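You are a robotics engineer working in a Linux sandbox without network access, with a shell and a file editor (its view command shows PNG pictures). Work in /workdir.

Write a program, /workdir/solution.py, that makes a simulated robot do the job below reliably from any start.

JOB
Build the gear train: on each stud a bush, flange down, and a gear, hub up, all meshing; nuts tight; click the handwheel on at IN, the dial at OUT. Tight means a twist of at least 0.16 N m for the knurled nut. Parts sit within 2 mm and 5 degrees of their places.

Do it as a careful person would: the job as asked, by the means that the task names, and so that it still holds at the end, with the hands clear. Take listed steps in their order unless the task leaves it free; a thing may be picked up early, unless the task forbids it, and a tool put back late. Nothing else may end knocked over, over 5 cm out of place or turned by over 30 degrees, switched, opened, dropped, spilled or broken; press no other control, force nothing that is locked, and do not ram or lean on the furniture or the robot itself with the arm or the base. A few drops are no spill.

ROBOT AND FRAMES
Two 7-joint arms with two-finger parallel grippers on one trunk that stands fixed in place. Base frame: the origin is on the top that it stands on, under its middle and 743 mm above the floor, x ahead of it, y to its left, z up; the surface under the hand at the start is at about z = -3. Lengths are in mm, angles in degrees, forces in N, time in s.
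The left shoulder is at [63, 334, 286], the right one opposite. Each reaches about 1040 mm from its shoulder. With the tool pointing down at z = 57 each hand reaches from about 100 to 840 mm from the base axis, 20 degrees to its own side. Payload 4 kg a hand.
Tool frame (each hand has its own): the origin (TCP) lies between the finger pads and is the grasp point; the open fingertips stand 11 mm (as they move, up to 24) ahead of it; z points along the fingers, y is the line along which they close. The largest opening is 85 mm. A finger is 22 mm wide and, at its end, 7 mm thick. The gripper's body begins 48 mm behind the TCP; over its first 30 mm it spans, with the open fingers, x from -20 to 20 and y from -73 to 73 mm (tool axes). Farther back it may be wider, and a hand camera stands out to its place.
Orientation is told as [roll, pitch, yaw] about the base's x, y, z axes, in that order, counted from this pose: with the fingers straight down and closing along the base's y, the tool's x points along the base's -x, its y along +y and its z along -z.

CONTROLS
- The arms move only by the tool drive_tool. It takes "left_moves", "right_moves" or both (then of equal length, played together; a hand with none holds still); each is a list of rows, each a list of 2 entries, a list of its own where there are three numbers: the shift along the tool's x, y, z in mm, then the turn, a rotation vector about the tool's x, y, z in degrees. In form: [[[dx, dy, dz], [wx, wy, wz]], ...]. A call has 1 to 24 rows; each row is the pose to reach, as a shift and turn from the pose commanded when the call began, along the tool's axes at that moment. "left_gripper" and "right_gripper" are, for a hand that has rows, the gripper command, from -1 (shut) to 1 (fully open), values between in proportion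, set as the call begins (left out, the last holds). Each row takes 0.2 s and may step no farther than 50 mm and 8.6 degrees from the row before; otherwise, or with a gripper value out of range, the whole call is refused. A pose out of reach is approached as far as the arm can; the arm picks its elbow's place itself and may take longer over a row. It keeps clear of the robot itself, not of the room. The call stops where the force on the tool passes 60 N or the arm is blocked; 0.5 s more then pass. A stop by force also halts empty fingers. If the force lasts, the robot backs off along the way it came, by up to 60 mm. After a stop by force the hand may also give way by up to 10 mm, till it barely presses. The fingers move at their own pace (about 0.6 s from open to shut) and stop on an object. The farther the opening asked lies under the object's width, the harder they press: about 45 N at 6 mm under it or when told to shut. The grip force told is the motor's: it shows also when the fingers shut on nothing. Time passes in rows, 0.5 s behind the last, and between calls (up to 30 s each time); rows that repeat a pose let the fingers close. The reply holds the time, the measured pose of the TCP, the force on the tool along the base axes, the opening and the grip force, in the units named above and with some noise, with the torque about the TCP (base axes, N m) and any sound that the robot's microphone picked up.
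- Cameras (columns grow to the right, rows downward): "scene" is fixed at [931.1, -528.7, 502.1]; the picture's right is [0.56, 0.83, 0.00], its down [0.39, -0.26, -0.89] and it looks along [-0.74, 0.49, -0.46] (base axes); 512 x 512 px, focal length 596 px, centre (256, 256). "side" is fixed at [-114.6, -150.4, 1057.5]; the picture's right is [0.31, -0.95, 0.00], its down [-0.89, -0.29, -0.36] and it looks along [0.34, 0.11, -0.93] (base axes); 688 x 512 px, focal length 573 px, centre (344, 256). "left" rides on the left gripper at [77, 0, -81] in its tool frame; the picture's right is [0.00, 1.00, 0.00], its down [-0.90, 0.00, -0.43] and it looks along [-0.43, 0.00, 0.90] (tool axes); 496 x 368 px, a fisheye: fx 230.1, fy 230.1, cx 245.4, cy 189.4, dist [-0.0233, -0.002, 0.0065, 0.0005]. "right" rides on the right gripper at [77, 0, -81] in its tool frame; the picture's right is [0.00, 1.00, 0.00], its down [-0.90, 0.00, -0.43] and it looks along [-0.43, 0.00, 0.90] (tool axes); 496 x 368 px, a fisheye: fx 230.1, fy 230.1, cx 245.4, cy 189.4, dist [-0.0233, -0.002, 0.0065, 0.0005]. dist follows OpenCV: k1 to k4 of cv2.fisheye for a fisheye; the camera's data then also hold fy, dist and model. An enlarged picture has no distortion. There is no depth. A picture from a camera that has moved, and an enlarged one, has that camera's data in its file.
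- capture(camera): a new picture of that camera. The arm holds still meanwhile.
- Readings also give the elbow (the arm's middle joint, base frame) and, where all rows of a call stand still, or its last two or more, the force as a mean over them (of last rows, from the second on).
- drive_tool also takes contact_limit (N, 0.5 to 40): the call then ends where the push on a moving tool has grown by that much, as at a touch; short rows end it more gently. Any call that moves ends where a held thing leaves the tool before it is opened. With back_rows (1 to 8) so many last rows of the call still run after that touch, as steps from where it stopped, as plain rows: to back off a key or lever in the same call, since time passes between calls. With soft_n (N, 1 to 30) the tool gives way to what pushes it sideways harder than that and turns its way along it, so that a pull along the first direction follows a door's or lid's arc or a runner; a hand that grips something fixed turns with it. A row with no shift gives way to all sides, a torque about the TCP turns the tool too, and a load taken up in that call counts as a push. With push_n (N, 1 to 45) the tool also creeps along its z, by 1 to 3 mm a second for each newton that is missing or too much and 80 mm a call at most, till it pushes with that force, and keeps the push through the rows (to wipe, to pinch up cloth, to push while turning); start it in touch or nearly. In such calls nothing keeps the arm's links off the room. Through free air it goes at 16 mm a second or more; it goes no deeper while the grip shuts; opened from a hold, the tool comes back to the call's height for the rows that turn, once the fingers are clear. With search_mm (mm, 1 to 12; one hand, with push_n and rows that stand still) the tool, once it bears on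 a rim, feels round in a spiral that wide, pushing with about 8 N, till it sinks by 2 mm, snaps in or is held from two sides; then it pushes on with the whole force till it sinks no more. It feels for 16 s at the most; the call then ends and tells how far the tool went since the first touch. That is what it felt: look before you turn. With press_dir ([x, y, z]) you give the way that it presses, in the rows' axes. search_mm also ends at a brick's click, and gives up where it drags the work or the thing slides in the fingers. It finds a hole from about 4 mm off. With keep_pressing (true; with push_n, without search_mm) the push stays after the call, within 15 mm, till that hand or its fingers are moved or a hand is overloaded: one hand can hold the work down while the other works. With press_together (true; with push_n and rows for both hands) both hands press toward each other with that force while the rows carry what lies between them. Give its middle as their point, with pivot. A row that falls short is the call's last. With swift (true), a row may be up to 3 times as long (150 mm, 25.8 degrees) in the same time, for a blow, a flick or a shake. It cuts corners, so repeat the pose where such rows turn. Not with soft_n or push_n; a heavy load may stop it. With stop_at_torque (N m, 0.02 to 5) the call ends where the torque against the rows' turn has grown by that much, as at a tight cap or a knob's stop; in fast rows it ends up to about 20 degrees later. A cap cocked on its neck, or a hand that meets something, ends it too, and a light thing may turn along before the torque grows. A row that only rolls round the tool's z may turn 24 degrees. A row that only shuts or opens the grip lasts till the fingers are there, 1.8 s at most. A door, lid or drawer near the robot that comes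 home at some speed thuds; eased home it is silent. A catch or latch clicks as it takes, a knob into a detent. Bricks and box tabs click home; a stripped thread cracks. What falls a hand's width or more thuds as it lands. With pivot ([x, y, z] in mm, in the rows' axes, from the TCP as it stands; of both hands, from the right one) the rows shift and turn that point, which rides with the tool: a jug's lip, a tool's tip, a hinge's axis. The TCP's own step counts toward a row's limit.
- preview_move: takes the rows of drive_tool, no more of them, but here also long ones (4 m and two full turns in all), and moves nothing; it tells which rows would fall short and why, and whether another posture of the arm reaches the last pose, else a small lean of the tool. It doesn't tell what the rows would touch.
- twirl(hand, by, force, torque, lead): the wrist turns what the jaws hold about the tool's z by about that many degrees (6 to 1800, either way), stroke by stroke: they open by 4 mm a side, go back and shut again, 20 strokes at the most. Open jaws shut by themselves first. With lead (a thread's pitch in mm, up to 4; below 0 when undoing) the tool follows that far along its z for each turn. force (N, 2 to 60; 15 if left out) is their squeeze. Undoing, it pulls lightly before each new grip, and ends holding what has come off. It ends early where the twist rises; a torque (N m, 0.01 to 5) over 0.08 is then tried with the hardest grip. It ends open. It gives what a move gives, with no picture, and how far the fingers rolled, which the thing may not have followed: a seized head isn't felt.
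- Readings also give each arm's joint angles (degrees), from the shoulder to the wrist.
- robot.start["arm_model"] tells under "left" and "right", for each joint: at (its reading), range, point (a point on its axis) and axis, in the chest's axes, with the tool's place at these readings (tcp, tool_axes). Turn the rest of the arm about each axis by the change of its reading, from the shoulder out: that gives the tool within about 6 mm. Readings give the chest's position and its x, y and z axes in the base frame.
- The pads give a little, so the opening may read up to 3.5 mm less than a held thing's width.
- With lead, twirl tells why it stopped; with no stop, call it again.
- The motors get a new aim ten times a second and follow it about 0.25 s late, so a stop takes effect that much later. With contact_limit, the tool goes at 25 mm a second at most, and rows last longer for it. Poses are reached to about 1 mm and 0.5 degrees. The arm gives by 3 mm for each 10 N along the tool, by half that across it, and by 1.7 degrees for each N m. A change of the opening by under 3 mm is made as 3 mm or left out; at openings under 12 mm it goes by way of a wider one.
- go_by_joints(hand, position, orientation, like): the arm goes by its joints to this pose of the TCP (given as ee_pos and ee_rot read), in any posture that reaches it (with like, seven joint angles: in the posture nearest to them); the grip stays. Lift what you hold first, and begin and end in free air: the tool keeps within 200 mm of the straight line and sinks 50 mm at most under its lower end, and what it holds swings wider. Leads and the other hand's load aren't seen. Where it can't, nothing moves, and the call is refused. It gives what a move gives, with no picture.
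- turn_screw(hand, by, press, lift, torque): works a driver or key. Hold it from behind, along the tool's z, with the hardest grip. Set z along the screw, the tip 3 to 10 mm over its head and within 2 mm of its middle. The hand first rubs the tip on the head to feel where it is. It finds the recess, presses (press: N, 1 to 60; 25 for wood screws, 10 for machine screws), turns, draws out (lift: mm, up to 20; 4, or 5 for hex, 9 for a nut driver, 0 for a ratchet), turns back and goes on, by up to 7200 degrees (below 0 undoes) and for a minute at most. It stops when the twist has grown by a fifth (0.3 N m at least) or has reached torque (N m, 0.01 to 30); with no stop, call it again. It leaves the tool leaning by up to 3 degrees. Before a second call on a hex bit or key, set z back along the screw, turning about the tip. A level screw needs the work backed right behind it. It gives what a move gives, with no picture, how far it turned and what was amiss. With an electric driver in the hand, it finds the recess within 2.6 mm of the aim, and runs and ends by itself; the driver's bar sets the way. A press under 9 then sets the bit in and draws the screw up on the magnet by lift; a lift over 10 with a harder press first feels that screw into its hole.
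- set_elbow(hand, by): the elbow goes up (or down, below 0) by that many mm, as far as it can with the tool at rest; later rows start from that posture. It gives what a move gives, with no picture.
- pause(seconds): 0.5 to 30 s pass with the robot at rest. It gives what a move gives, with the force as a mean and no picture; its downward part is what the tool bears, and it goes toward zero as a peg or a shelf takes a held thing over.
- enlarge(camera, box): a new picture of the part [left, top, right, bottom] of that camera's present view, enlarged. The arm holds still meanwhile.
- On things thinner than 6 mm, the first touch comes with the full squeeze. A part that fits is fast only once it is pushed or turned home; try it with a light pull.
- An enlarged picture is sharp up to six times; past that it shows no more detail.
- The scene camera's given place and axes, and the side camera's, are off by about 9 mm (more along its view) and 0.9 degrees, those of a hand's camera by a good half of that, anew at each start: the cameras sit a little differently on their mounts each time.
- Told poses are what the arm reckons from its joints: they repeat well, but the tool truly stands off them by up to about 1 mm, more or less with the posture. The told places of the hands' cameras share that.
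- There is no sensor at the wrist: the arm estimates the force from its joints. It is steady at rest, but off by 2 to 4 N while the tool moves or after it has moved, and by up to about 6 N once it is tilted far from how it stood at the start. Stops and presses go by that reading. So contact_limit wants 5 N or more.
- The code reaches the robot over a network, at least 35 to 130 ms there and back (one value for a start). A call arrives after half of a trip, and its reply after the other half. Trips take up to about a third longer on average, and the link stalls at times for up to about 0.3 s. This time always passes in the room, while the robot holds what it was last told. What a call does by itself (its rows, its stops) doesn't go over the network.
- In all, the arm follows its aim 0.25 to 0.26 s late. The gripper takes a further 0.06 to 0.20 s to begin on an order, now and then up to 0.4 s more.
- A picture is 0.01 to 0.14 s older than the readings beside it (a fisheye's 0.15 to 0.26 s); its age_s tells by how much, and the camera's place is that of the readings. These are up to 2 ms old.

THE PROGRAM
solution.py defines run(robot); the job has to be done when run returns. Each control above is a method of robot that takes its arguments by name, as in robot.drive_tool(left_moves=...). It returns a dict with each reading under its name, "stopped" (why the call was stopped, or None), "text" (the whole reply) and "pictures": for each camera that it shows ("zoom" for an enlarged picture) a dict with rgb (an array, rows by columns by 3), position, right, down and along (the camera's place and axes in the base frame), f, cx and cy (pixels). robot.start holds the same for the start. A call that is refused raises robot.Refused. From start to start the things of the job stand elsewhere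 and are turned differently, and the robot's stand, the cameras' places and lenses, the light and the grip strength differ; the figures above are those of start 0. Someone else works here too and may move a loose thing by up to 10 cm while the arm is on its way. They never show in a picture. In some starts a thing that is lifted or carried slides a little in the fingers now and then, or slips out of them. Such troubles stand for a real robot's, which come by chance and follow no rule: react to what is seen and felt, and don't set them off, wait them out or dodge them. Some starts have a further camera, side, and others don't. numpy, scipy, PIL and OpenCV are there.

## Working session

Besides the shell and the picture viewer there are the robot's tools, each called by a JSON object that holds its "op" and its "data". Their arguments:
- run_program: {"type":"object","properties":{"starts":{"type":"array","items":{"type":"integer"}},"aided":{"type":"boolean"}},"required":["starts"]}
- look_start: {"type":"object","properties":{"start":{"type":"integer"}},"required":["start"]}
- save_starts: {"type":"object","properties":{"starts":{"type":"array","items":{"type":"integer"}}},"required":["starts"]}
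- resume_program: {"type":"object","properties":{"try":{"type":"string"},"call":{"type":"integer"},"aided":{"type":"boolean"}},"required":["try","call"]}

Start 0 reads:
clock: 0.0
left_ee_pos: [459.0, 25.9, 367.2]
left_ee_rot: [0.1, 0.1, 0.0]
left_contact_force: [0.0, 0.0, 0.0]
left_wrist_torque: [0.0, 0.0, 0.0]
left_width: 85.1
left_grasp_force: 0.0
left_joint angles: [33.3, 26.9, -7.2, 60.6, 3.3, 92.8, 140.4]
left_elbow: [221.0, 231.1, 661.2]
right_ee_pos: [362.0, -283.9, 365.5]
right_ee_rot: [0.0, 0.0, 0.0]
right_contact_force: [0.0, 0.0, 0.0]
right_wrist_torque: [0.0, 0.0, 0.0]
right_width: 85.1
right_grasp_force: 0.1
right_joint angles: [113.8, -30.5, 67.9, 98.2, 28.1, 93.8, 133.0]
right_elbow: [152.8, -517.0, 651.2]
chest position: [0.1, -0.0, 285.8]
chest axes: [[1.0, -0.0002, 0.0], [0.0002, 1.0, 0.0], [0.0, 0.0, 1.0]]
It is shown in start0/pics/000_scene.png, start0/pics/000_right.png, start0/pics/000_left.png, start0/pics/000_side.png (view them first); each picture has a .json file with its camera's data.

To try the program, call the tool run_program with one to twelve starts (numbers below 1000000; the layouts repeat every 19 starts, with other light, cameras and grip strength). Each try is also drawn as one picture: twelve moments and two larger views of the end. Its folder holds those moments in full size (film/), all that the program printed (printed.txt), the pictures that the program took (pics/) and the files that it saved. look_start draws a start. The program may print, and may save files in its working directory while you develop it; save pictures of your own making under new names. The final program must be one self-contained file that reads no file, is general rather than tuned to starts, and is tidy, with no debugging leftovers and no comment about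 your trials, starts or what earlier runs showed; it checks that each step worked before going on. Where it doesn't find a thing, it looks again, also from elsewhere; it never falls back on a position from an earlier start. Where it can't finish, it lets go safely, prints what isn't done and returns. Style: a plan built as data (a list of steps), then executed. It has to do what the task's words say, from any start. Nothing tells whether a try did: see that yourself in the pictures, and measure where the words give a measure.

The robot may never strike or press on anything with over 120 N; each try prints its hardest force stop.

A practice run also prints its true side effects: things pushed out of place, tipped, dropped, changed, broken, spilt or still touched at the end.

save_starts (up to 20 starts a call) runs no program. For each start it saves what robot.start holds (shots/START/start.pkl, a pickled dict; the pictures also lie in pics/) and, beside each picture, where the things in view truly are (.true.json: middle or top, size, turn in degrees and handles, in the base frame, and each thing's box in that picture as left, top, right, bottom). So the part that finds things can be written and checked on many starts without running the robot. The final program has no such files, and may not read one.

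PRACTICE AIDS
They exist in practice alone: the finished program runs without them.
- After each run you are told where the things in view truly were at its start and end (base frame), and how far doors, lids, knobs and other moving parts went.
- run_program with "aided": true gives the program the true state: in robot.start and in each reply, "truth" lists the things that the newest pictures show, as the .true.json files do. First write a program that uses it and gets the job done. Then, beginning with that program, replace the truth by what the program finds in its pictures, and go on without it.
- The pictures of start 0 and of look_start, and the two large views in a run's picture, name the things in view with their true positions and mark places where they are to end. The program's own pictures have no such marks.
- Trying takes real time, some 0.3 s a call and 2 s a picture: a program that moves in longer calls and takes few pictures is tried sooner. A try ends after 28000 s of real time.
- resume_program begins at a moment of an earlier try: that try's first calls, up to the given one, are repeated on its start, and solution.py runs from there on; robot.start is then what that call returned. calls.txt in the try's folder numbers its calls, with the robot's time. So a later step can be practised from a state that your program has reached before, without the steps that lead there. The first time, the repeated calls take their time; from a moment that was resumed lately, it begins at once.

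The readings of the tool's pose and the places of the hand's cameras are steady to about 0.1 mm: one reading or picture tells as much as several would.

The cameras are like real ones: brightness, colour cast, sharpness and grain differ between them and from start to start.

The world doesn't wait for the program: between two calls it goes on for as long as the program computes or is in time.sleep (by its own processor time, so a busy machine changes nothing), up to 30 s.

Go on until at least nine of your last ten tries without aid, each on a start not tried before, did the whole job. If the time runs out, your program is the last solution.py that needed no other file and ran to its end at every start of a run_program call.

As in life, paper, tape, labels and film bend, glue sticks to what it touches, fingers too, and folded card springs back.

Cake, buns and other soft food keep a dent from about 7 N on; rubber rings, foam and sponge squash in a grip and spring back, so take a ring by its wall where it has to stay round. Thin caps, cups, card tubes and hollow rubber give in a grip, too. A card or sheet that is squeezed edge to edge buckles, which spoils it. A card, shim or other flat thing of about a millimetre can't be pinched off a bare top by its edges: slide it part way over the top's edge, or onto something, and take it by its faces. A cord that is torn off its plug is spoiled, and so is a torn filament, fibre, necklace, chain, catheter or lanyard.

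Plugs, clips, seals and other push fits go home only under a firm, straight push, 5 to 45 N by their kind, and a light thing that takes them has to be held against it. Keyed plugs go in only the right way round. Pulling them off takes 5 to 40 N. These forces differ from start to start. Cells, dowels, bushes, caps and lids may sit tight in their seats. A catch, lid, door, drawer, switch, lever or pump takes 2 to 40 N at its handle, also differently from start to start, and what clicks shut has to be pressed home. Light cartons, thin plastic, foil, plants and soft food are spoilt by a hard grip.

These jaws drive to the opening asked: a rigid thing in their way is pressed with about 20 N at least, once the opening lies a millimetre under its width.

```bash
cd /workdir; ls -laR . | head -50; cat start0/pics/*.json; nproc; free -g; python3 -c "import cv2, scipy, numpy; print(cv2.__version__, scipy.__version__, numpy.__version__)"; pip list 2>/dev/null
```

```text
.:
total 16
drwxr-xr-x  4 agent agent 4096 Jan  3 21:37 .
drwxr-xr-x 22 root  root  4096 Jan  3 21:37 ..
drwxr-xr-x  2 agent agent 4096 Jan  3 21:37 pics
drwxr-xr-x  3 agent agent 4096 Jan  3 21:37 start0

./pics:
total 8
drwxr-xr-x 2 agent agent 4096 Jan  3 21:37 .
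drwxr-xr-x 4 agent agent 4096 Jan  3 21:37 ..

./start0:
total 12
drwxr-xr-x 3 agent agent 4096 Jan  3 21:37 .
drwxr-xr-x 4 agent agent 4096 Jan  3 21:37 ..
drwxr-xr-x 2 agent agent 4096 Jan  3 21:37 pics

./start0/pics:
total 1336
drwxr-xr-x 2 agent agent   4096 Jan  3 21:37 .
drwxr-xr-x 3 agent agent   4096 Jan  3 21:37 ..
-rw-r--r-- 1 agent agent    267 Jan  1  1970 000_left.json
-rw-r--r-- 1 agent agent 230172 Jan  1  1970 000_left.png
-rw-r--r-- 1 agent agent    269 Jan  1  1970 000_right.json
-rw-r--r-- 1 agent agent 277517 Jan  1  1970 000_right.png
-rw-r--r-- 1 agent agent    195 Jan  1  1970 000_scene.json
-rw-r--r-- 1 agent agent 327549 Jan  1  1970 000_scene.png
-rw-r--r-- 1 agent agent    198 Jan  1  1970 000_side.json
-rw-r--r-- 1 agent agent 500158 Jan  1  1970 000_side.png
{"position": [381.7, 25.6, 449.4], "right": [0.0001, 1.0, 0.0037], "down": [0.9036, -0.0017, 0.4285], "along": [0.4285, 0.0032, -0.9036], "f": 230.1, "cx": 245.4, "cy": 189.4, "fy": 230.1, "dist": [-0.0233, -0.002, 0.0065, 0.0005], "model": "fisheye", "age_s": 0.194}{"position": [283.9, -284.0, 447.7], "right": [0.0001, 1.0, 0.0014], "down": [0.9032, -0.0008, 0.4292], "along": [0.4292, 0.0012, -0.9032], "f": 230.1, "cx": 245.4, "cy": 189.4, "fy": 230.1, "dist": [-0.0233, -0.002, 0.0065, 0.0005], "model": "fisheye", "age_s": 0.189}{"position": [931.1, -528.7, 502.1], "right": [0.5578, 0.8299, 0.0], "down": [0.3852, -0.2589, -0.8857], "along": [-0.7351, 0.4941, -0.4642], "f": 596.1, "cx": 256.0, "cy": 256.0, "age_s": 0.111}{"position": [-114.6, -150.4, 1057.5], "right": [0.3138, -0.9495, 0.0], "down": [-0.8851, -0.2925, -0.3619], "along": [0.3437, 0.1136, -0.9322], "f": 572.9, "cx": 344.0, "cy": 256.0, "age_s": 0.114}2
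               total        used        free      shared  buff/cache   available
Mem:               3           0           3           0           0           3
Swap:              0           0           0
4.12.0 1.16.1 2.3.5
```

View /workdir/start0/pics/000_scene.png

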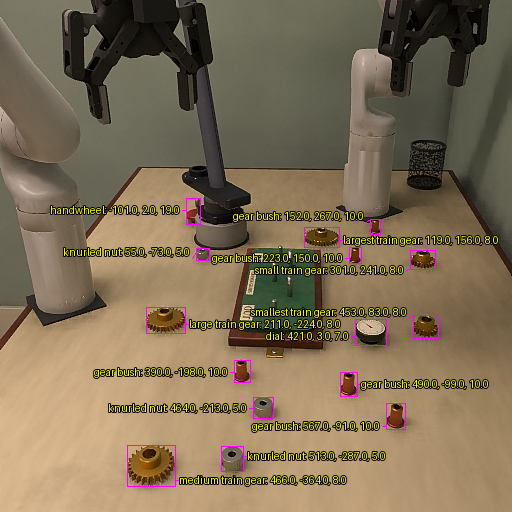

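View /workdir/start0/pics/000_right.png

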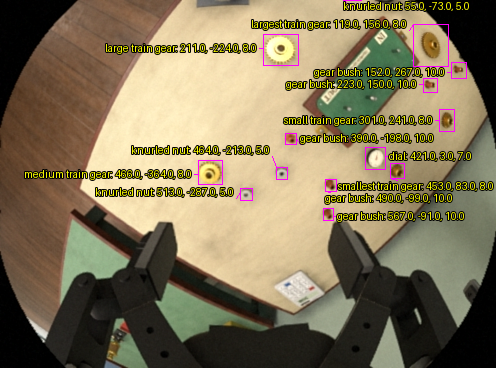

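View /workdir/start0/pics/000_left.png

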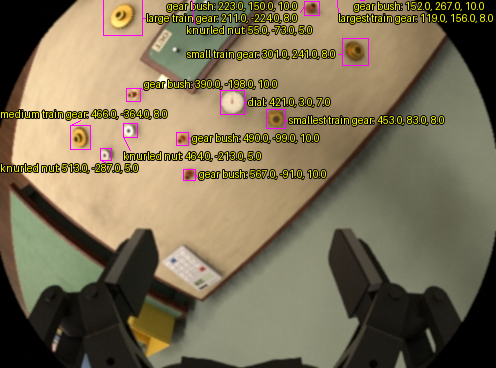

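View /workdir/start0/pics/000_side.png

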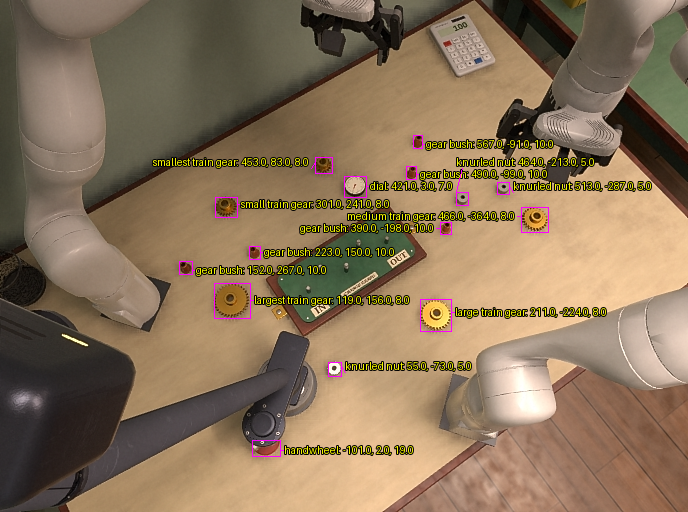

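{"op": "save_starts", "data": {"starts": [0,1,2,3,4,5,6,7,8,9,10,11,12,13,14,15,16,17,18]}}

```text
shots/0: start.pkl, pics/000_scene.true.json, pics/000_right.true.json, pics/000_left.true.json, pics/000_side.true.json
shots/1: start.pkl, pics/000_scene.true.json, pics/000_right.true.json, pics/000_left.true.json, pics/000_side.true.json
shots/2: start.pkl, pics/000_scene.true.json, pics/000_right.true.json, pics/000_left.true.json, pics/000_side.true.json
shots/3: start.pkl, pics/000_scene.true.json, pics/000_right.true.json, pics/000_left.true.json, pics/000_side.true.json
shots/4: start.pkl, pics/000_scene.true.json, pics/000_right.true.json, pics/000_left.true.json, pics/000_side.true.json
shots/5: start.pkl, pics/000_scene.true.json, pics/000_right.true.json, pics/000_left.true.json, pics/000_side.true.json
shots/6: start.pkl, pics/000_scene.true.json, pics/000_right.true.json, pics/000_left.true.json, pics/000_side.true.json
shots/7: start.pkl, pics/000_scene.true.json, pics/000_right.true.json, pics/000_left.true.json, pics/000_side.true.json
shots/8: start.pkl, pics/000_scene.true.json, pics/000_right.true.json, pics/000_left.true.json, pics/000_side.true.json
shots/9: start.pkl, pics/000_scene.true.json, pics/000_right.true.json, pics/000_left.true.json, pics/000_side.true.json
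shots/10: start.pkl, pics/000_scene.true.json, pics/000_right.true.json, pics/000_left.true.json, pics/000_side.true.json
shots/11: start.pkl, pics/000_scene.true.json, pics/000_right.true.json, pics/000_left.true.json, pics/000_side.true.json
shots/12: start.pkl, pics/000_scene.true.json, pics/000_right.true.json, pics/000_left.true.json, pics/000_side.true.json
shots/13: start.pkl, pics/000_scene.true.json, pics/000_right.true.json, pics/000_left.true.json, pics/000_side.true.json
shots/14: start.pkl, pics/000_scene.true.json, pics/000_right.true.json, pics/000_left.true.json, pics/000_side.true.json
shots/15: start.pkl, pics/000_scene.true.json, pics/000_right.true.json, pics/000_left.true.json, pics/000_side.true.json
shots/16: start.pkl, pics/000_scene.true.json, pics/000_right.true.json, pics/000_left.true.json, pics/000_side.true.json
shots/17: start.pkl, pics/000_scene.true.json, pics/000_right.true.json, pics/000_left.true.json, pics/000_side.true.json
shots/18: start.pkl, pics/000_scene.true.json, pics/000_right.true.json, pics/000_left.true.json, pics/000_side.true.json
```

```bash
cd /workdir; ls -R shots/0 shots/1; cat shots/0/pics/000_side.true.json; python3 -c "
import pickle
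d=pickle.load(open('shots/0/start.pkl','rb'))
for k,v in d.items():
    if k=='pictures':
        for c,p in v.items():
            print(c,{a:(b if a!='rgb' else (b.shape,b.dtype)) for a,b in p.items()})
    else: print(k,repr(v))
"
```

```text
shots/0:
pics
start.pkl

shots/0/pics:
000_left.json
000_left.png
000_left.true.json
000_right.json
000_right.png
000_right.true.json
000_scene.json
000_scene.png
000_scene.true.json
000_side.json
000_side.png
000_side.true.json

shots/1:
pics
start.pkl

shots/1/pics:
000_left.json
000_left.png
000_left.true.json
000_right.json
000_right.png
000_right.true.json
000_scene.json
000_scene.png
000_scene.true.json
000_side.json
000_side.png
000_side.true.json
{"time_s": 0.0, "things": [{"name": "gear bush", "centre": [152.0, 267.0, 10.0], "size": [21.0, 21.0, 25.0], "yaw": 147.0, "tilt": 0, "foot_top_z": [-3.0, 22.0], "box": [179, 261, 192, 274]}, {"name": "smallest train gear", "centre": [453.0, 83.0, 8.0], "size": [35.0, 35.0, 21.0], "yaw": 63.0, "tilt": 0, "foot_top_z": [-3.0, 18.0], "box": [315, 157, 332, 173]}, {"name": "gear bush", "centre": [223.0, 150.0, 10.0], "size": [21.0, 21.0, 25.0], "yaw": 73.0, "tilt": 0, "foot_top_z": [-3.0, 22.0], "box": [249, 246, 260, 259]}, {"name": "large train gear", "centre": [211.0, -224.0, 8.0], "size": [59.0, 59.0, 21.0], "yaw": -168.0, "tilt": 0, "foot_top_z": [-3.0, 18.0], "box": [420, 299, 451, 331]}, {"name": "gear bush", "centre": [390.0, -198.0, 10.0], "size": [21.0, 21.0, 25.0], "yaw": -125.0, "tilt": 0, "foot_top_z": [-3.0, 22.0], "box": [440, 222, 451, 234]}, {"name": "small train gear", "centre": [301.0, 241.0, 8.0], "size": [43.0, 43.0, 21.0], "yaw": -14.0, "tilt": 0, "foot_top_z": [-3.0, 18.0], "box": [215, 197, 237, 217]}, {"name": "gear bush", "centre": [490.0, -99.0, 10.0], "size":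 [21.0, 21.0, 25.0], "yaw": -126.0, "tilt": 0, "foot_top_z": [-3.0, 22.0], "box": [406, 166, 416, 179]}, {"name": "largest train gear", "centre": [119.0, 156.0, 8.0], "size": [67.0, 67.0, 21.0], "yaw": -126.0, "tilt": 0, "foot_top_z": [-3.0, 18.0], "box": [214, 283, 250, 318]}, {"name": "gear bush", "centre": [567.0, -91.0, 10.0], "size": [21.0, 21.0, 25.0], "yaw": 100.0, "tilt": 0, "foot_top_z": [-3.0, 22.0], "box": [413, 135, 422, 148]}, {"name": "medium train gear", "centre": [466.0, -364.0, 8.0], "size": [51.0, 51.0, 21.0], "yaw": -121.0, "tilt": 0, "foot_top_z": [-3.0, 18.0], "box": [521, 207, 548, 232]}, {"name": "knurled nut", "centre": [55.0, -73.0, 5.0], "size": [23.0, 23.0, 16.0], "yaw": -68.0, "tilt": 0, "foot_top_z": [-3.0, 13.0], "box": [328, 362, 341, 376]}, {"name": "knurled nut", "centre": [464.0, -213.0, 5.0], "size": [23.0, 23.0, 16.0], "yaw": 24.0, "tilt": 0, "foot_top_z": [-3.0, 13.0], "box": [456, 192, 468, 205]}, {"name": "knurled nut", "centre": [513.0, -287.0, 5.0], "size": [23.0, 23.0, 16.0], "yaw": 156.0, "tilt": 0, "foot_top_z": [-3.0, 13.0], "box": [497, 182, 509, 194]}, {"name": "handwheel", "centre": [-101.0, 2.0, 19.0], "size": [50.0, 50.0, 43.0], "yaw": 149.0, "tilt": 0, "foot_top_z": [-3.0, 40.0], "box": [252, 440, 280, 456]}, {"name": "dial", "centre": [421.0, 3.0, 7.0], "size": [44.0, 44.0, 20.0], "yaw": 88.0, "tilt": 0, "foot_top_z": [-3.0, 17.0], "box": [344, 176, 366, 197]}]}stopped None
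text 'clock: 0.0\nleft_ee_pos: [459.0, 25.9, 367.2]\nleft_ee_rot: [0.1, 0.1, 0.0]\nleft_contact_force: [0.0, 0.0, 0.0]\nleft_wrist_torque: [0.0, 0.0, 0.0]\nleft_width: 85.1\nleft_grasp_force: 0.0\nleft_joint angles: [33.3, 26.9, -7.2, 60.6, 3.3, 92.8, 140.4]\nleft_elbow: [221.0, 231.1, 661.2]\nright_ee_pos: [362.0, -283.9, 365.5]\nright_ee_rot: [0.0, 0.0, 0.0]\nright_contact_force: [0.0, 0.0, 0.0]\nright_wrist_torque: [0.0, 0.0, 0.0]\nright_width: 85.1\nright_grasp_force: 0.1\nright_joint angles: [113.8, -30.5, 67.9, 98.2, 28.1, 93.8, 133.0]\nright_elbow: [152.8, -517.0, 651.2]\nchest position: [0.1, -0.0, 285.8]\nchest axes: [[1.0, -0.0002, 0.0], [0.0002, 1.0, 0.0], [0.0, 0.0, 1.0]]'
clock 0.0
left_ee_pos [459.0, 25.9, 367.2]
left_ee_rot [0.1, 0.1, 0.0]
left_contact_force [0.0, 0.0, 0.0]
left_wrist_torque [0.0, 0.0, 0.0]
left_width 85.1
left_grasp_force 0.0
left_joint angles [33.3, 26.9, -7.2, 60.6, 3.3, 92.8, 140.4]
left_elbow [221.0, 231.1, 661.2]
right_ee_pos [362.0, -283.9, 365.5]
right_ee_rot [0.0, 0.0, 0.0]
right_contact_force [0.0, 0.0, 0.0]
right_wrist_torque [0.0, 0.0, 0.0]
right_width 85.1
right_grasp_force 0.1
right_joint angles [113.8, -30.5, 67.9, 98.2, 28.1, 93.8, 133.0]
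right_elbow [152.8, -517.0, 651.2]
chest position [0.1, -0.0, 285.8]
chest axes [[1.0, -0.0002, 0.0], [0.0002, 1.0, 0.0], [0.0, 0.0, 1.0]]
scene {'position': array([ 931.1, -528.7,  502.1]), 'right': array([0.5578, 0.8299, 0.    ]), 'down': array([ 0.3852, -0.2589, -0.8857]), 'along': array([-0.7351,  0.4941, -0.4642]), 'f': 596.1, 'cx': 256.0, 'cy': 256.0, 'age_s': 0.111, 'rgb': ((512, 512, 3), dtype('uint8'))}
right {'position': array([ 283.9, -284. ,  447.7]), 'right': array([1.0e-04, 1.0e+00, 1.4e-03]), 'down': array([ 9.032e-01, -8.000e-04,  4.292e-01]), 'along': array([ 0.4292,  0.0012, -0.9032]), 'f': 230.1, 'cx': 245.4, 'cy': 189.4, 'fy': 230.1, 'dist': array([-0.0233, -0.002 ,  0.0065,  0.0005]), 'model': 'fisheye', 'age_s': 0.189, 'rgb': ((368, 496, 3), dtype('uint8'))}
left {'position': array([381.7,  25.6, 449.4]), 'right': array([1.0e-04, 1.0e+00, 3.7e-03]), 'down': array([ 0.9036, -0.0017,  0.4285]), 'along': array([ 0.4285,  0.0032, -0.9036]), 'f': 230.1, 'cx': 245.4, 'cy': 189.4, 'fy': 230.1, 'dist': array([-0.0233, -0.002 ,  0.0065,  0.0005]), 'model': 'fisheye', 'age_s': 0.194, 'rgb': ((368, 496, 3), dtype('uint8'))}
side {'position': array([-114.6, -150.4, 1057.5]), 'right': array([ 0.3138, -0.9495,  0.    ]), 'down': array([-0.8851, -0.2925, -0.3619]), 'along': array([ 0.3437,  0.1136, -0.9322]), 'f': 572.9, 'cx': 344.0, 'cy': 256.0, 'age_s': 0.114, 'rgb': ((512, 688, 3), dtype('uint8'))}
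arm_model {'left': {'at': [33.27, 26.88, -7.2, 60.59, 3.27, 92.79, 140.45], 'range': [[-175.0, 175.0], [-126.0, 126.0], [-175.0, 175.0], [2.0, 145.0], [-175.0, 175.0], [-117.0, 117.0], [-175.0, 175.0]], 'point': [[60.0, 330.0, -128.3], [62.9, 334.5, 0.0], [146.0, 287.6, 187.7], [221.4, 230.6, 375.7], [377.9, 93.1, 385.9], [459.4, 25.6, 390.9], [459.1, 25.7, 223.5]], 'axis': [[0.0, 0.0, -1.0], [0.5486, 0.8361, 0.0], [0.378, -0.248, 0.892], [0.6377, 0.7682, -0.0567], [0.7703, -0.636, 0.0473], [0.6367, 0.7711, 0.0003], [-0.0009, 0.0012, -1.0]], 'slides': [False, False, False, False, False, False, False], 'tcp': [459.0, 25.8, 81.4], 'tool_axes': [[-1.0, -0.0001, 0.0009], [-0.0001, 1.0, 0.0012], [-0.0009, 0.0012, -1.0]]}, 'right': {'at': [113.79, -30.49, 67.87, 98.23, 28.14, 93.8, 132.98], 'range': [[-175.0, 175.0], [-126.0, 126.0], [-175.0, 175.0], [2.0, 145.0], [-175.0, 175.0], [-117.0, 117.0], [-175.0, 175.0]], 'point': [[60.0, -330.0, -128.3], [64.9, -327.8, 0.0], [113.8, -422.9, 181.3], [152.6, -516.9, 365.6], [290.1, -361.0, 382.3], [362.0, -283.6, 389.3], [361.9, -283.6, 221.9]], 'axis': [[0.0, 0.0, 1.0], [-0.915, -0.4033, 0.0], [-0.2046, 0.4643, -0.8617], [-0.6666, 0.5785, 0.47], [-0.6801, -0.7302, -0.0659], [-0.7317, 0.6816, -0.0007], [-0.0002, 0.0008, 1.0]], 'slides': [False, False, False, False, False, False, False], 'tcp': [361.9, -283.7, 79.8], 'tool_axes': [[-1.0, -0.0001, -0.0002], [-0.0001, 1.0, -0.0008], [0.0002, -0.0008, -1.0]]}}
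```

```bash
cd /workdir; cat > show_truth.py <<'E'
import json,glob,pickle
for s in range(19):
    d=pickle.load(open(f'shots/{s}/start.pkl','rb'))
    T={}
    for f in sorted(glob.glob(f'shots/{s}/pics/*.true.json')):
        cam=f.split('_')[-1].split('.')[0]
        for t in json.load(open(f))['things']:
            k=(t['name'],tuple(t['centre']))
            T.setdefault(k,[t,[]])[1].append(cam)
    print('==',s,d['left_ee_pos'],d['left_ee_rot'],d['right_ee_pos'],d['chest position'],list(d['pictures']), d['pictures']['scene']['position'], d['pictures']['side']['position'] if 'side' in d['pictures'] else None)
    for k in sorted(T):
        t,c=T[k]
        print('  ',t['name'],t['centre'],t['size'],t['yaw'],t['tilt'],t['foot_top_z'],c,{a:b for a,b in t.items() if a not in('name','centre','size','yaw','tilt','foot_top_z','box')})
E
python3 show_truth.py | head -130
```

```text
== 0 [459.0, 25.9, 367.2] [0.1, 0.1, 0.0] [362.0, -283.9, 365.5] [0.1, -0.0, 285.8] ['scene', 'right', 'left', 'side'] [ 931.1 -528.7  502.1] [-114.6 -150.4 1057.5]
   dial [421.0, 3.0, 7.0] [44.0, 44.0, 20.0] 88.0 0 [-3.0, 17.0] ['left', 'right', 'scene', 'side'] {}
   gear bush [152.0, 267.0, 10.0] [21.0, 21.0, 25.0] 147.0 0 [-3.0, 22.0] ['left', 'right', 'scene', 'side'] {}
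   gear bush [223.0, 150.0, 10.0] [21.0, 21.0, 25.0] 73.0 0 [-3.0, 22.0] ['left', 'right', 'scene', 'side'] {}
   gear bush [390.0, -198.0, 10.0] [21.0, 21.0, 25.0] -125.0 0 [-3.0, 22.0] ['left', 'right', 'scene', 'side'] {}
   gear bush [490.0, -99.0, 10.0] [21.0, 21.0, 25.0] -126.0 0 [-3.0, 22.0] ['left', 'right', 'scene', 'side'] {}
   gear bush [567.0, -91.0, 10.0] [21.0, 21.0, 25.0] 100.0 0 [-3.0, 22.0] ['left', 'right', 'scene', 'side'] {}
   handwheel [-101.0, 2.0, 19.0] [50.0, 50.0, 43.0] 149.0 0 [-3.0, 40.0] ['left', 'right', 'scene', 'side'] {}
   knurled nut [55.0, -73.0, 5.0] [23.0, 23.0, 16.0] -68.0 0 [-3.0, 13.0] ['left', 'right', 'scene', 'side'] {}
   knurled nut [464.0, -213.0, 5.0] [23.0, 23.0, 16.0] 24.0 0 [-3.0, 13.0] ['left', 'right', 'scene', 'side'] {}
   knurled nut [513.0, -287.0, 5.0] [23.0, 23.0, 16.0] 156.0 0 [-3.0, 13.0] ['left', 'right', 'scene', 'side'] {}
   large train gear [211.0, -224.0, 8.0] [59.0, 59.0, 21.0] -168.0 0 [-3.0, 18.0] ['left', 'right', 'scene', 'side'] {}
   largest train gear [119.0, 156.0, 8.0] [67.0, 67.0, 21.0] -126.0 0 [-3.0, 18.0] ['left', 'right', 'scene', 'side'] {}
   medium train gear [466.0, -364.0, 8.0] [51.0, 51.0, 21.0] -121.0 0 [-3.0, 18.0] ['left', 'right', 'scene', 'side'] {}
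   small train gear [301.0, 241.0, 8.0] [43.0, 43.0, 21.0] -14.0 0 [-3.0, 18.0] ['left', 'right', 'scene', 'side'] {}
   smallest train gear [453.0, 83.0, 8.0] [35.0, 35.0, 21.0] 63.0 0 [-3.0, 18.0] ['left', 'right', 'scene', 'side'] {}
== 1 [427.5, 171.8, 335.6] [-0.1, -0.1, 0.1] [427.4, -169.4, 324.9] [-0.1, -0.0, 285.7] ['scene', 'right', 'left', 'side'] [904.  511.1 487.2] [ 123.3 -145.1 1096.9]
   dial [87.0, -203.0, 10.0] [44.0, 44.0, 20.0] -29.0 0 [0.0, 20.0] ['left', 'right', 'scene', 'side'] {}
   gear bush [-108.0, -91.0, 12.0] [21.0, 21.0, 25.0] -166.0 0 [0.0, 25.0] ['left', 'right', 'scene', 'side'] {}
   gear bush [60.0, 154.0, 12.0] [21.0, 21.0, 25.0] 146.0 0 [0.0, 25.0] ['left', 'right', 'scene', 'side'] {}
   gear bush [419.0, 220.0, 12.0] [21.0, 21.0, 25.0] -63.0 0 [0.0, 25.0] ['left', 'right', 'scene', 'side'] {}
   gear bush [430.0, 138.0, 12.0] [21.0, 21.0, 25.0] -89.0 0 [0.0, 25.0] ['left', 'right', 'scene', 'side'] {}
   gear bush [639.0, -101.0, 12.0] [21.0, 21.0, 25.0] -122.0 0 [0.0, 25.0] ['left', 'right', 'scene', 'side'] {}
   handwheel [461.0, -242.0, 21.0] [50.0, 50.0, 43.0] 66.0 0 [0.0, 43.0] ['left', 'right', 'scene', 'side'] {}
   knurled nut [118.0, -104.0, 8.0] [23.0, 23.0, 16.0] -48.0 0 [0.0, 16.0] ['left', 'right', 'scene', 'side'] {}
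   knurled nut [199.0, -101.0, 8.0] [23.0, 23.0, 16.0] -145.0 0 [0.0, 16.0] ['left', 'right', 'scene', 'side'] {}
   knurled nut [348.0, 185.0, 8.0] [23.0, 23.0, 16.0] -137.0 0 [0.0, 16.0] ['left', 'right', 'scene', 'side'] {}
   large train gear [39.0, -116.0, 10.0] [59.0, 59.0, 21.0] 166.0 0 [0.0, 21.0] ['left', 'right', 'scene', 'side'] {}
   largest train gear [354.0, -166.0, 10.0] [67.0, 67.0, 21.0] -47.0 0 [0.0, 21.0] ['left', 'right', 'scene', 'side'] {}
   medium train gear [226.0, -168.0, 10.0] [51.0, 51.0, 21.0] 13.0 0 [0.0, 21.0] ['left', 'right', 'scene', 'side'] {}
   small train gear [521.0, -22.0, 10.0] [43.0, 43.0, 21.0] -178.0 0 [0.0, 21.0] ['left', 'right', 'scene', 'side'] {}
   smallest train gear [-113.0, 31.0, 10.0] [35.0, 35.0, 21.0] -30.0 0 [0.0, 21.0] ['left', 'right', 'scene', 'side'] {}
== 2 [458.0, 44.4, 364.9] [0.0, -0.1, 0.0] [510.6, -457.4, 262.6] [0.0, -0.1, 285.6] ['scene', 'right', 'left', 'side'] [1014.7 -521.   406. ] [ -47.3   17.3 1486.8]
   dial [553.0, -54.0, 4.0] [44.0, 44.0, 20.0] 41.0 0 [-6.0, 14.0] ['left', 'right', 'scene', 'side'] {}
   gear bush [53.0, 249.0, 6.0] [21.0, 21.0, 25.0] -64.0 0 [-6.0, 19.0] ['left', 'right', 'scene', 'side'] {}
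   gear bush [123.0, -71.0, 6.0] [21.0, 21.0, 25.0] -32.0 0 [-6.0, 19.0] ['left', 'right', 'scene', 'side'] {}
   gear bush [222.0, -216.0, 6.0] [21.0, 21.0, 25.0] 154.0 0 [-6.0, 19.0] ['left', 'right', 'scene', 'side'] {}
   gear bush [259.0, 118.0, 6.0] [21.0, 21.0, 25.0] -130.0 0 [-6.0, 19.0] ['left', 'right', 'scene', 'side'] {}
   gear bush [462.0, -227.0, 6.0] [21.0, 21.0, 25.0] -48.0 0 [-6.0, 19.0] ['left', 'right', 'scene', 'side'] {}
   handwheel [169.0, 221.0, 16.0] [50.0, 50.0, 43.0] 30.0 0 [-6.0, 37.0] ['left', 'right', 'scene', 'side'] {}
   knurled nut [339.0, 114.0, 2.0] [23.0, 23.0, 16.0] -112.0 0 [-6.0, 10.0] ['left', 'right', 'scene', 'side'] {}
   knurled nut [373.0, 9.0, 2.0] [23.0, 23.0, 16.0] -11.0 0 [-6.0, 10.0] ['left', 'right', 'scene', 'side'] {}
   knurled nut [530.0, 32.0, 2.0] [23.0, 23.0, 16.0] -51.0 0 [-6.0, 10.0] ['left', 'right', 'scene', 'side'] {}
   large train gear [426.0, -294.0, 5.0] [59.0, 59.0, 21.0] 58.0 0 [-6.0, 15.0] ['left', 'right', 'scene', 'side'] {}
   largest train gear [102.0, 117.0, 5.0] [67.0, 67.0, 21.0] -150.0 0 [-6.0, 15.0] ['left', 'right', 'scene', 'side'] {}
   medium train gear [565.0, -283.0, 5.0] [51.0, 51.0, 21.0] 105.0 0 [-6.0, 15.0] ['left', 'right', 'scene', 'side'] {}
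   small train gear [3.0, -98.0, 5.0] [43.0, 43.0, 21.0] 148.0 0 [-6.0, 15.0] ['left', 'right', 'scene', 'side'] {}
   smallest train gear [362.0, -387.0, 5.0] [35.0, 35.0, 21.0] 108.0 0 [-6.0, 15.0] ['left', 'right', 'scene', 'side'] {}
== 3 [458.7, -23.9, 364.0] [0.0, 0.0, 0.0] [392.4, -490.2, 338.4] [0.0, 0.2, 285.8] ['scene', 'right', 'left', 'side'] [ 402.5 -899.8  551.7] [   5.4 -136.3 1131.9]
   calculator [501.0, -469.0, 7.0] [100.0, 145.0, 20.0] -97.0 0 [-3.0, 17.0] ['left', 'right', 'scene', 'side'] {}
   dial [483.0, -107.0, 7.0] [44.0, 44.0, 20.0] -155.0 0 [-3.0, 17.0] ['left', 'right', 'scene', 'side'] {}
   gear bush [36.0, 95.0, 9.0] [21.0, 21.0, 25.0] 36.0 0 [-3.0, 21.0] ['left', 'right', 'scene', 'side'] {}
   gear bush [153.0, 400.0, 9.0] [21.0, 21.0, 25.0] -34.0 0 [-3.0, 21.0] ['left', 'right', 'scene', 'side'] {}
   gear bush [271.0, 302.0, 9.0] [21.0, 21.0, 25.0] -34.0 0 [-3.0, 21.0] ['left', 'right', 'scene', 'side'] {}
   gear bush [293.0, 83.0, 9.0] [21.0, 21.0, 25.0] 66.0 0 [-3.0, 21.0] ['left', 'right', 'scene', 'side'] {}
   gear bush [370.0, -154.0, 9.0] [21.0, 21.0, 25.0] 123.0 0 [-3.0, 21.0] ['left', 'right', 'scene', 'side'] {}
   handwheel [408.0, 172.0, 18.0] [50.0, 50.0, 43.0] -108.0 0 [-3.0, 40.0] ['left', 'right', 'scene', 'side'] {}
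   knurled nut [194.0, -250.0, 5.0] [23.0, 23.0, 16.0] 42.0 0 [-3.0, 13.0] ['left', 'right', 'scene', 'side'] {}
   knurled nut [308.0, 23.0, 5.0] [23.0, 23.0, 16.0] 48.0 0 [-3.0, 13.0] ['left', 'right', 'scene', 'side'] {}
   knurled nut [310.0, 216.0, 5.0] [23.0, 23.0, 16.0] -148.0 0 [-3.0, 13.0] ['left', 'right', 'scene', 'side'] {}
   large train gear [423.0, -300.0, 7.0] [59.0, 59.0, 21.0] 73.0 0 [-3.0, 18.0] ['left', 'right', 'scene', 'side'] {}
   largest train gear [179.0, 280.0, 7.0] [67.0, 67.0, 21.0] 160.0 0 [-3.0, 18.0] ['left', 'right', 'scene', 'side'] {}
   medium train gear [75.0, -152.0, 7.0] [51.0, 51.0, 21.0] 112.0 0 [-3.0, 18.0] ['left', 'right', 'scene', 'side'] {}
   small train gear [-40.0, 98.0, 7.0] [43.0, 43.0, 21.0] 115.0 0 [-3.0, 18.0] ['left', 'right', 'scene', 'side'] {}
   smallest train gear [131.0, -393.0, 7.0] [35.0, 35.0, 21.0] 123.0 0 [-3.0, 18.0] ['left', 'right', 'scene', 'side'] {}
== 4 [461.0, 287.9, 288.8] [0.1, 0.0, 0.1] [450.9, -91.3, 266.5] [0.1, 0.0, 285.7] ['scene', 'right', 'left', 'side'] [1268.2  189.6  405.5] [ 377.8  132.2 1147.5]
   dial [663.0, 264.0, 8.0] [44.0, 44.0, 20.0] -81.0 0 [-2.0, 18.0] ['left', 'right', 'scene', 'side'] {}
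   gear bush [104.0, -71.0, 10.0] [21.0, 21.0, 25.0] 124.0 0 [-2.0, 22.0] ['left', 'right', 'scene', 'side'] {}
   gear bush [162.0, -105.0, 10.0] [21.0, 21.0, 25.0] -139.0 0 [-2.0, 22.0] ['left', 'right', 'scene', 'side'] {}
   gear bush [317.0, -99.0, 10.0] [21.0, 21.0, 25.0] 94.0 0 [-2.0, 22.0] ['left', 'right', 'scene', 'side'] {}
   gear bush [551.0, -133.0, 10.0] [21.0, 21.0, 25.0] -71.0 0 [-2.0, 22.0] ['left', 'right', 'scene', 'side'] {}
   gear bush [750.0, 235.0, 10.0] [21.0, 21.0, 25.0] 1.0 0 [-2.0, 22.0] ['left', 'right', 'scene', 'side'] {}
   handwheel [160.0, 157.0, 19.0] [50.0, 50.0, 43.0] -60.0 0 [-2.0, 41.0] ['left', 'right', 'scene', 'side'] {}
   knurled nut [432.0, -105.0, 6.0] [23.0, 23.0, 16.0] 17.0 0 [-2.0, 14.0] ['left', 'right', 'scene', 'side'] {}
   knurled nut [441.0, 196.0, 6.0] [23.0, 23.0, 16.0] 141.0 0 [-2.0, 14.0] ['left', 'right', 'scene', 'side'] {}
   knurled nut [675.0, 135.0, 6.0] [23.0, 23.0, 16.0] -14.0 0 [-2.0, 14.0] ['left', 'right', 'scene', 'side'] {}
   large train gear [677.0, 42.0, 8.0] [59.0, 59.0, 21.0] -101.0 0 [-2.0, 19.0] ['left', 'right', 'scene', 'side'] {}
   largest train gear [312.0, 245.0, 8.0] [67.0, 67.0, 21.0] -92.0 0 [-2.0, 19.0] ['left', 'right', 'scene', 'side'] {}
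   medium train gear [531.0, 215.0, 8.0] [51.0, 51.0, 21.0] -29.0 0 [-2.0, 19.0] ['left', 'right', 'scene', 'side'] {}
   small train gear [196.0, 11.0, 8.0] [43.0, 43.0, 21.0] -32.0 0 [-2.0, 19.0] ['left', 'right', 'scene', 'side'] {}
   smallest train gear [803.0, 107.0, 8.0] [35.0, 35.0, 21.0] -35.0 0 [-2.0, 19.0] ['left', 'right', 'scene', 'side'] {}
== 5 [423.6, 622.3, 293.2] [0.0, 0.0, 0.0] [373.2, 46.3, 296.5] [-0.0, 0.1, 286.0] ['scene', 'right', 'left', 'side'] [ 254.  -748.4  493.5] [ 424.1   89.8 1480.2]
   dial [152.0, -256.0, 4.0] [44.0, 44.0, 20.0] 74.0 0 [-6.0, 14.0] ['left', 'right', 'scene', 'side'] {}
   gear bush [17.0, 91.0, 6.0] [21.0, 21.0, 25.0] 45.0 0 [-6.0, 19.0] ['left', 'right', 'scene', 'side'] {}
   gear bush [378.0, 593.0, 6.0] [21.0, 21.0, 25.0] -12.0 0 [-6.0, 19.0] ['left', 'right', 'scene', 'side'] {}
   gear bush [405.0, -96.0, 6.0] [21.0, 21.0, 25.0] 165.0 0 [-6.0, 19.0] ['left', 'right', 'scene', 'side'] {}
   gear bush [465.0, 354.0, 6.0] [21.0, 21.0, 25.0] 32.0 0 [-6.0, 19.0] ['left', 'right', 'scene', 'side'] {}
   gear bush [508.0, 432.0, 6.0] [21.0, 21.0, 25.0] 143.0 0 [-6.0, 19.0] ['left', 'right', 'scene', 'side'] {}
   handwheel [394.0, 447.0, 16.0] [50.0, 50.0, 43.0] -38.0 0 [-6.0, 37.0] ['left', 'right', 'scene', 'side'] {}
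   knurled nut [355.0, 528.0, 2.0] [23.0, 23.0, 16.0] 124.0 0 [-6.0, 10.0] ['left', 'right', 'scene', 'side'] {}
   knurled nut [405.0, -39.0, 2.0] [23.0, 23.0, 16.0] 94.0 0 [-6.0, 10.0] ['left', 'right', 'scene', 'side'] {}
   knurled nut [469.0, 190.0, 2.0] [23.0, 23.0, 16.0] 16.0 0 [-6.0, 10.0] ['left', 'right', 'scene', 'side'] {}
   large train gear [97.0, -127.0, 5.0] [59.0, 59.0, 21.0] -48.0 0 [-6.0, 15.0] ['left', 'right', 'scene', 'side'] {}
   largest train gear [201.0, 400.0, 5.0] [67.0, 67.0, 21.0] 106.0 0 [-6.0, 15.0] ['left', 'right', 'scene', 'side'] {}
   medium train gear [343.0, -121.0, 5.0] [51.0, 51.0, 21.0] 12.0 0 [-6.0, 15.0] ['left', 'right', 'scene', 'side'] {}
   pen pot [563.0, 715.0, 43.0] [80.0, 80.0, 98.0] -89.0 0 [-6.0, 92.0] ['left', 'right', 'scene', 'side'] {}
   small train gear [193.0, 500.0, 5.0] [43.0, 43.0, 21.0] 133.0 0 [-6.0, 15.0] ['left', 'right', 'scene', 'side'] {}
   smallest train gear [104.0, 96.0, 5.0] [35.0, 35.0, 21.0] 112.0 0 [-6.0, 15.0] ['left', 'right', 'scene', 'side'] {}
== 6 [494.3, 226.5, 272.2] [0.0, -0.1, 0.1] [420.3, -186.3, 347.5] [-0.0, -0.2, 285.8] ['scene', 'right', 'left', 'side'] [1069.3  433.4  473. ] [ 408.6  126.9 1427.3]
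   dial [200.0, -310.0, 1.0] [44.0, 44.0, 20.0] -79.0 0 [-9.0, 11.0] ['left', 'right', 'scene', 'side'] {}
   gear bush [-2.0, -148.0, 3.0] [21.0, 21.0, 25.0] -5.0 0 [-9.0, 15.0] ['left', 'right', 'scene', 'side'] {}
   gear bush [219.0, -97.0, 3.0] [21.0, 21.0, 25.0] 111.0 0 [-9.0, 15.0] ['left', 'right', 'scene', 'side'] {}
   gear bush [274.0, 109.0, 3.0] [21.0, 21.0, 25.0] -48.0 0 [-9.0, 15.0] ['left', 'right', 'scene', 'side'] {}
   gear bush [569.0, -96.0, 3.0] [21.0, 21.0, 25.0] -139.0 0 [-9.0, 15.0] ['left', 'right', 'scene', 'side'] {}
   gear bush [634.0, 179.0, 3.0] [21.0, 21.0, 25.0] -135.0 0 [-9.0, 15.0] ['left', 'right', 'scene', 'side'] {}
   handwheel [420.0, 186.0, 12.0] [50.0, 50.0, 43.0] -113.0 0 [-9.0, 34.0] ['left', 'right', 'scene', 'side'] {}
   knurled nut [90.0, -65.0, -1.0] [23.0, 23.0, 16.0] 132.0 0 [-9.0, 7.0] ['left', 'right', 'scene', 'side'] {}
   knurled nut [363.0, 127.0, -1.0] [23.0, 23.0, 16.0] -90.0 0 [-9.0, 7.0] ['left', 'right', 'scene', 'side'] {}
   knurled nut [688.0, -86.0, -1.0] [23.0, 23.0, 16.0] 166.0 0 [-9.0, 7.0] ['left', 'right', 'scene', 'side'] {}
   large train gear [214.0, -173.0, 1.0] [59.0, 59.0, 21.0] 166.0 0 [-9.0, 12.0] ['left', 'right', 'scene', 'side'] {}
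   largest train gear [695.0, -241.0, 1.0] [67.0, 67.0, 21.0] 89.0 0 [-9.0, 12.0] ['left', 'right', 'scene', 'side'] {}
   medium train gear [304.0, -151.0, 1.0] [51.0, 51.0, 21.0] -158.0 0 [-9.0, 12.0] ['left', 'right', 'scene', 'side'] {}
   small train gear [721.0, 88.0, 1.0] [43.0, 43.0, 21.0] 159.0 0 [-9.0, 12.0] ['left', 'right', 'scene', 'side'] {}
   smallest train gear [172.0, -31.0, 1.0] [35.0, 35.0, 21.0] -80.0 0 [-9.0, 12.0] ['left', 'right', 'scene', 'side'] {}
== 7 [513.9, 271.0, 304.1] [-0.1, 0.0, 0.0] [441.8, -128.5, 275.0] [-0.0, -0.1, 285.8] ['scene', 'right', 'left', 'side'] [ 298.8  146.4 1176.4] [-500.5  862.  1080.5]
   calculator [408.0, -426.0, 7.0] [100.0, 145.0, 20.0] -106.0 0 [-3.0, 17.0] ['left', 'right', 'scene', 'side'] {}
   dial [-10.0, -137.0, 7.0] [44.0, 44.0, 20.0] -75.0 0 [-3.0, 17.0] ['left', 'right', 'scene', 'side'] {}
   gear bush [60.0, -165.0, 10.0] [21.0, 21.0, 25.0] 50.0 0 [-3.0, 22.0] ['left', 'right', 'scene', 'side'] {}
   gear bush [107.0, -61.0, 10.0] [21.0, 21.0, 25.0] -95.0 0 [-3.0, 22.0] ['left', 'right', 'scene', 'side'] {}
   gear bush [109.0, 405.0, 10.0] [21.0, 21.0, 25.0] 11.0 0 [-3.0, 22.0] ['left', 'right', 'scene', 'side'] {}
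   gear bush [176.0, 353.0, 10.0] [21.0, 21.0, 25.0] 139.0 0 [-3.0, 22.0] ['left', 'right', 'scene', 'side'] {}
   gear bush [259.0, 71.0, 10.0] [21.0, 21.0, 25.0] 37.0 0 [-3.0, 22.0] ['left', 'right', 'scene', 'side'] {}
   handwheel [273.0, 326.0, 19.0] [50.0, 50.0, 43.0] -55.0 0 [-3.0, 40.0] ['left', 'right', 'scene', 'side'] {}
   knurled nut [177.0, 413.0, 5.0] [23.0, 23.0, 16.0] -87.0 0 [-3.0, 13.0] ['left', 'right', 'scene', 'side'] {}
   knurled nut [351.0, -58.0, 5.0] [23.0, 23.0, 16.0] -19.0 0 [-3.0, 13.0] ['left', 'right', 'scene', 'side'] {}
   knurled nut [404.0, 282.0, 5.0] [23.0, 23.0, 16.0] 124.0 0 [-3.0, 13.0] ['left', 'right', 'scene', 'side'] {}
   large train gear [326.0, 107.0, 8.0] [59.0, 59.0, 21.0] 79.0 0 [-3.0, 18.0] ['left', 'right', 'scene', 'side'] {}
   largest train gear [404.0, 524.0, 8.0] [67.0, 67.0, 21.0] -128.0 0 [-3.0, 18.0] ['left', 'right', 'scene', 'side'] {}
   medium train gear [264.0, -137.0, 8.0] [51.0, 51.0, 21.0] 136.0 0 [-3.0, 18.0] ['left', 'right', 'scene', 'side'] {}
   small train gear [-57.0, 325.0, 8.0] [43.0, 43.0, 21.0] -117.0 0 [-3.0, 18.0] ['left', 'right', 'scene', 'side'] {}Traceback (most recent call last):
  File "/workdir/show_truth.py", line 13, in <module>
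    print('  ',t['name'],t['centre'],t['size'],t['yaw'],t['tilt'],t['foot_top_z'],c,{a:b for a,b in t.items() if a not in('name','centre','size','yaw','tilt','foot_top_z','box')})
    ~~~~~^^^^^^^^^^^^^^^^^^^^^^^^^^^^^^^^^^^^^^^^^^^^^^^^^^^^^^^^^^^^^^^^^^^^^^^^^^^^^^^^^^^^^^^^^^^^^^^^^^^^^^^^^^^^^^^^^^^^^^^^^^^^^^^^^^^^^^^^^^^^^^^^^^^^^^^^^^^^^^^^^^^^^^^^^^
BrokenPipeError: [Errno 32] Broken pipe
```

```bash
cd /workdir; mkdir -p v; python3 -c "
import pickle,cv2,numpy as np
ims=[]
for s in range(1,7):
    d=pickle.load(open(f'shots/{s}/start.pkl','rb'))
    ims.append(d['pictures']['side']['rgb'])
m=np.vstack([np.hstack(ims[:3]),np.hstack(ims[3:])])
cv2.imwrite('v/m.png',m[:,:,::-1])
"
```

```text
(no output)
```

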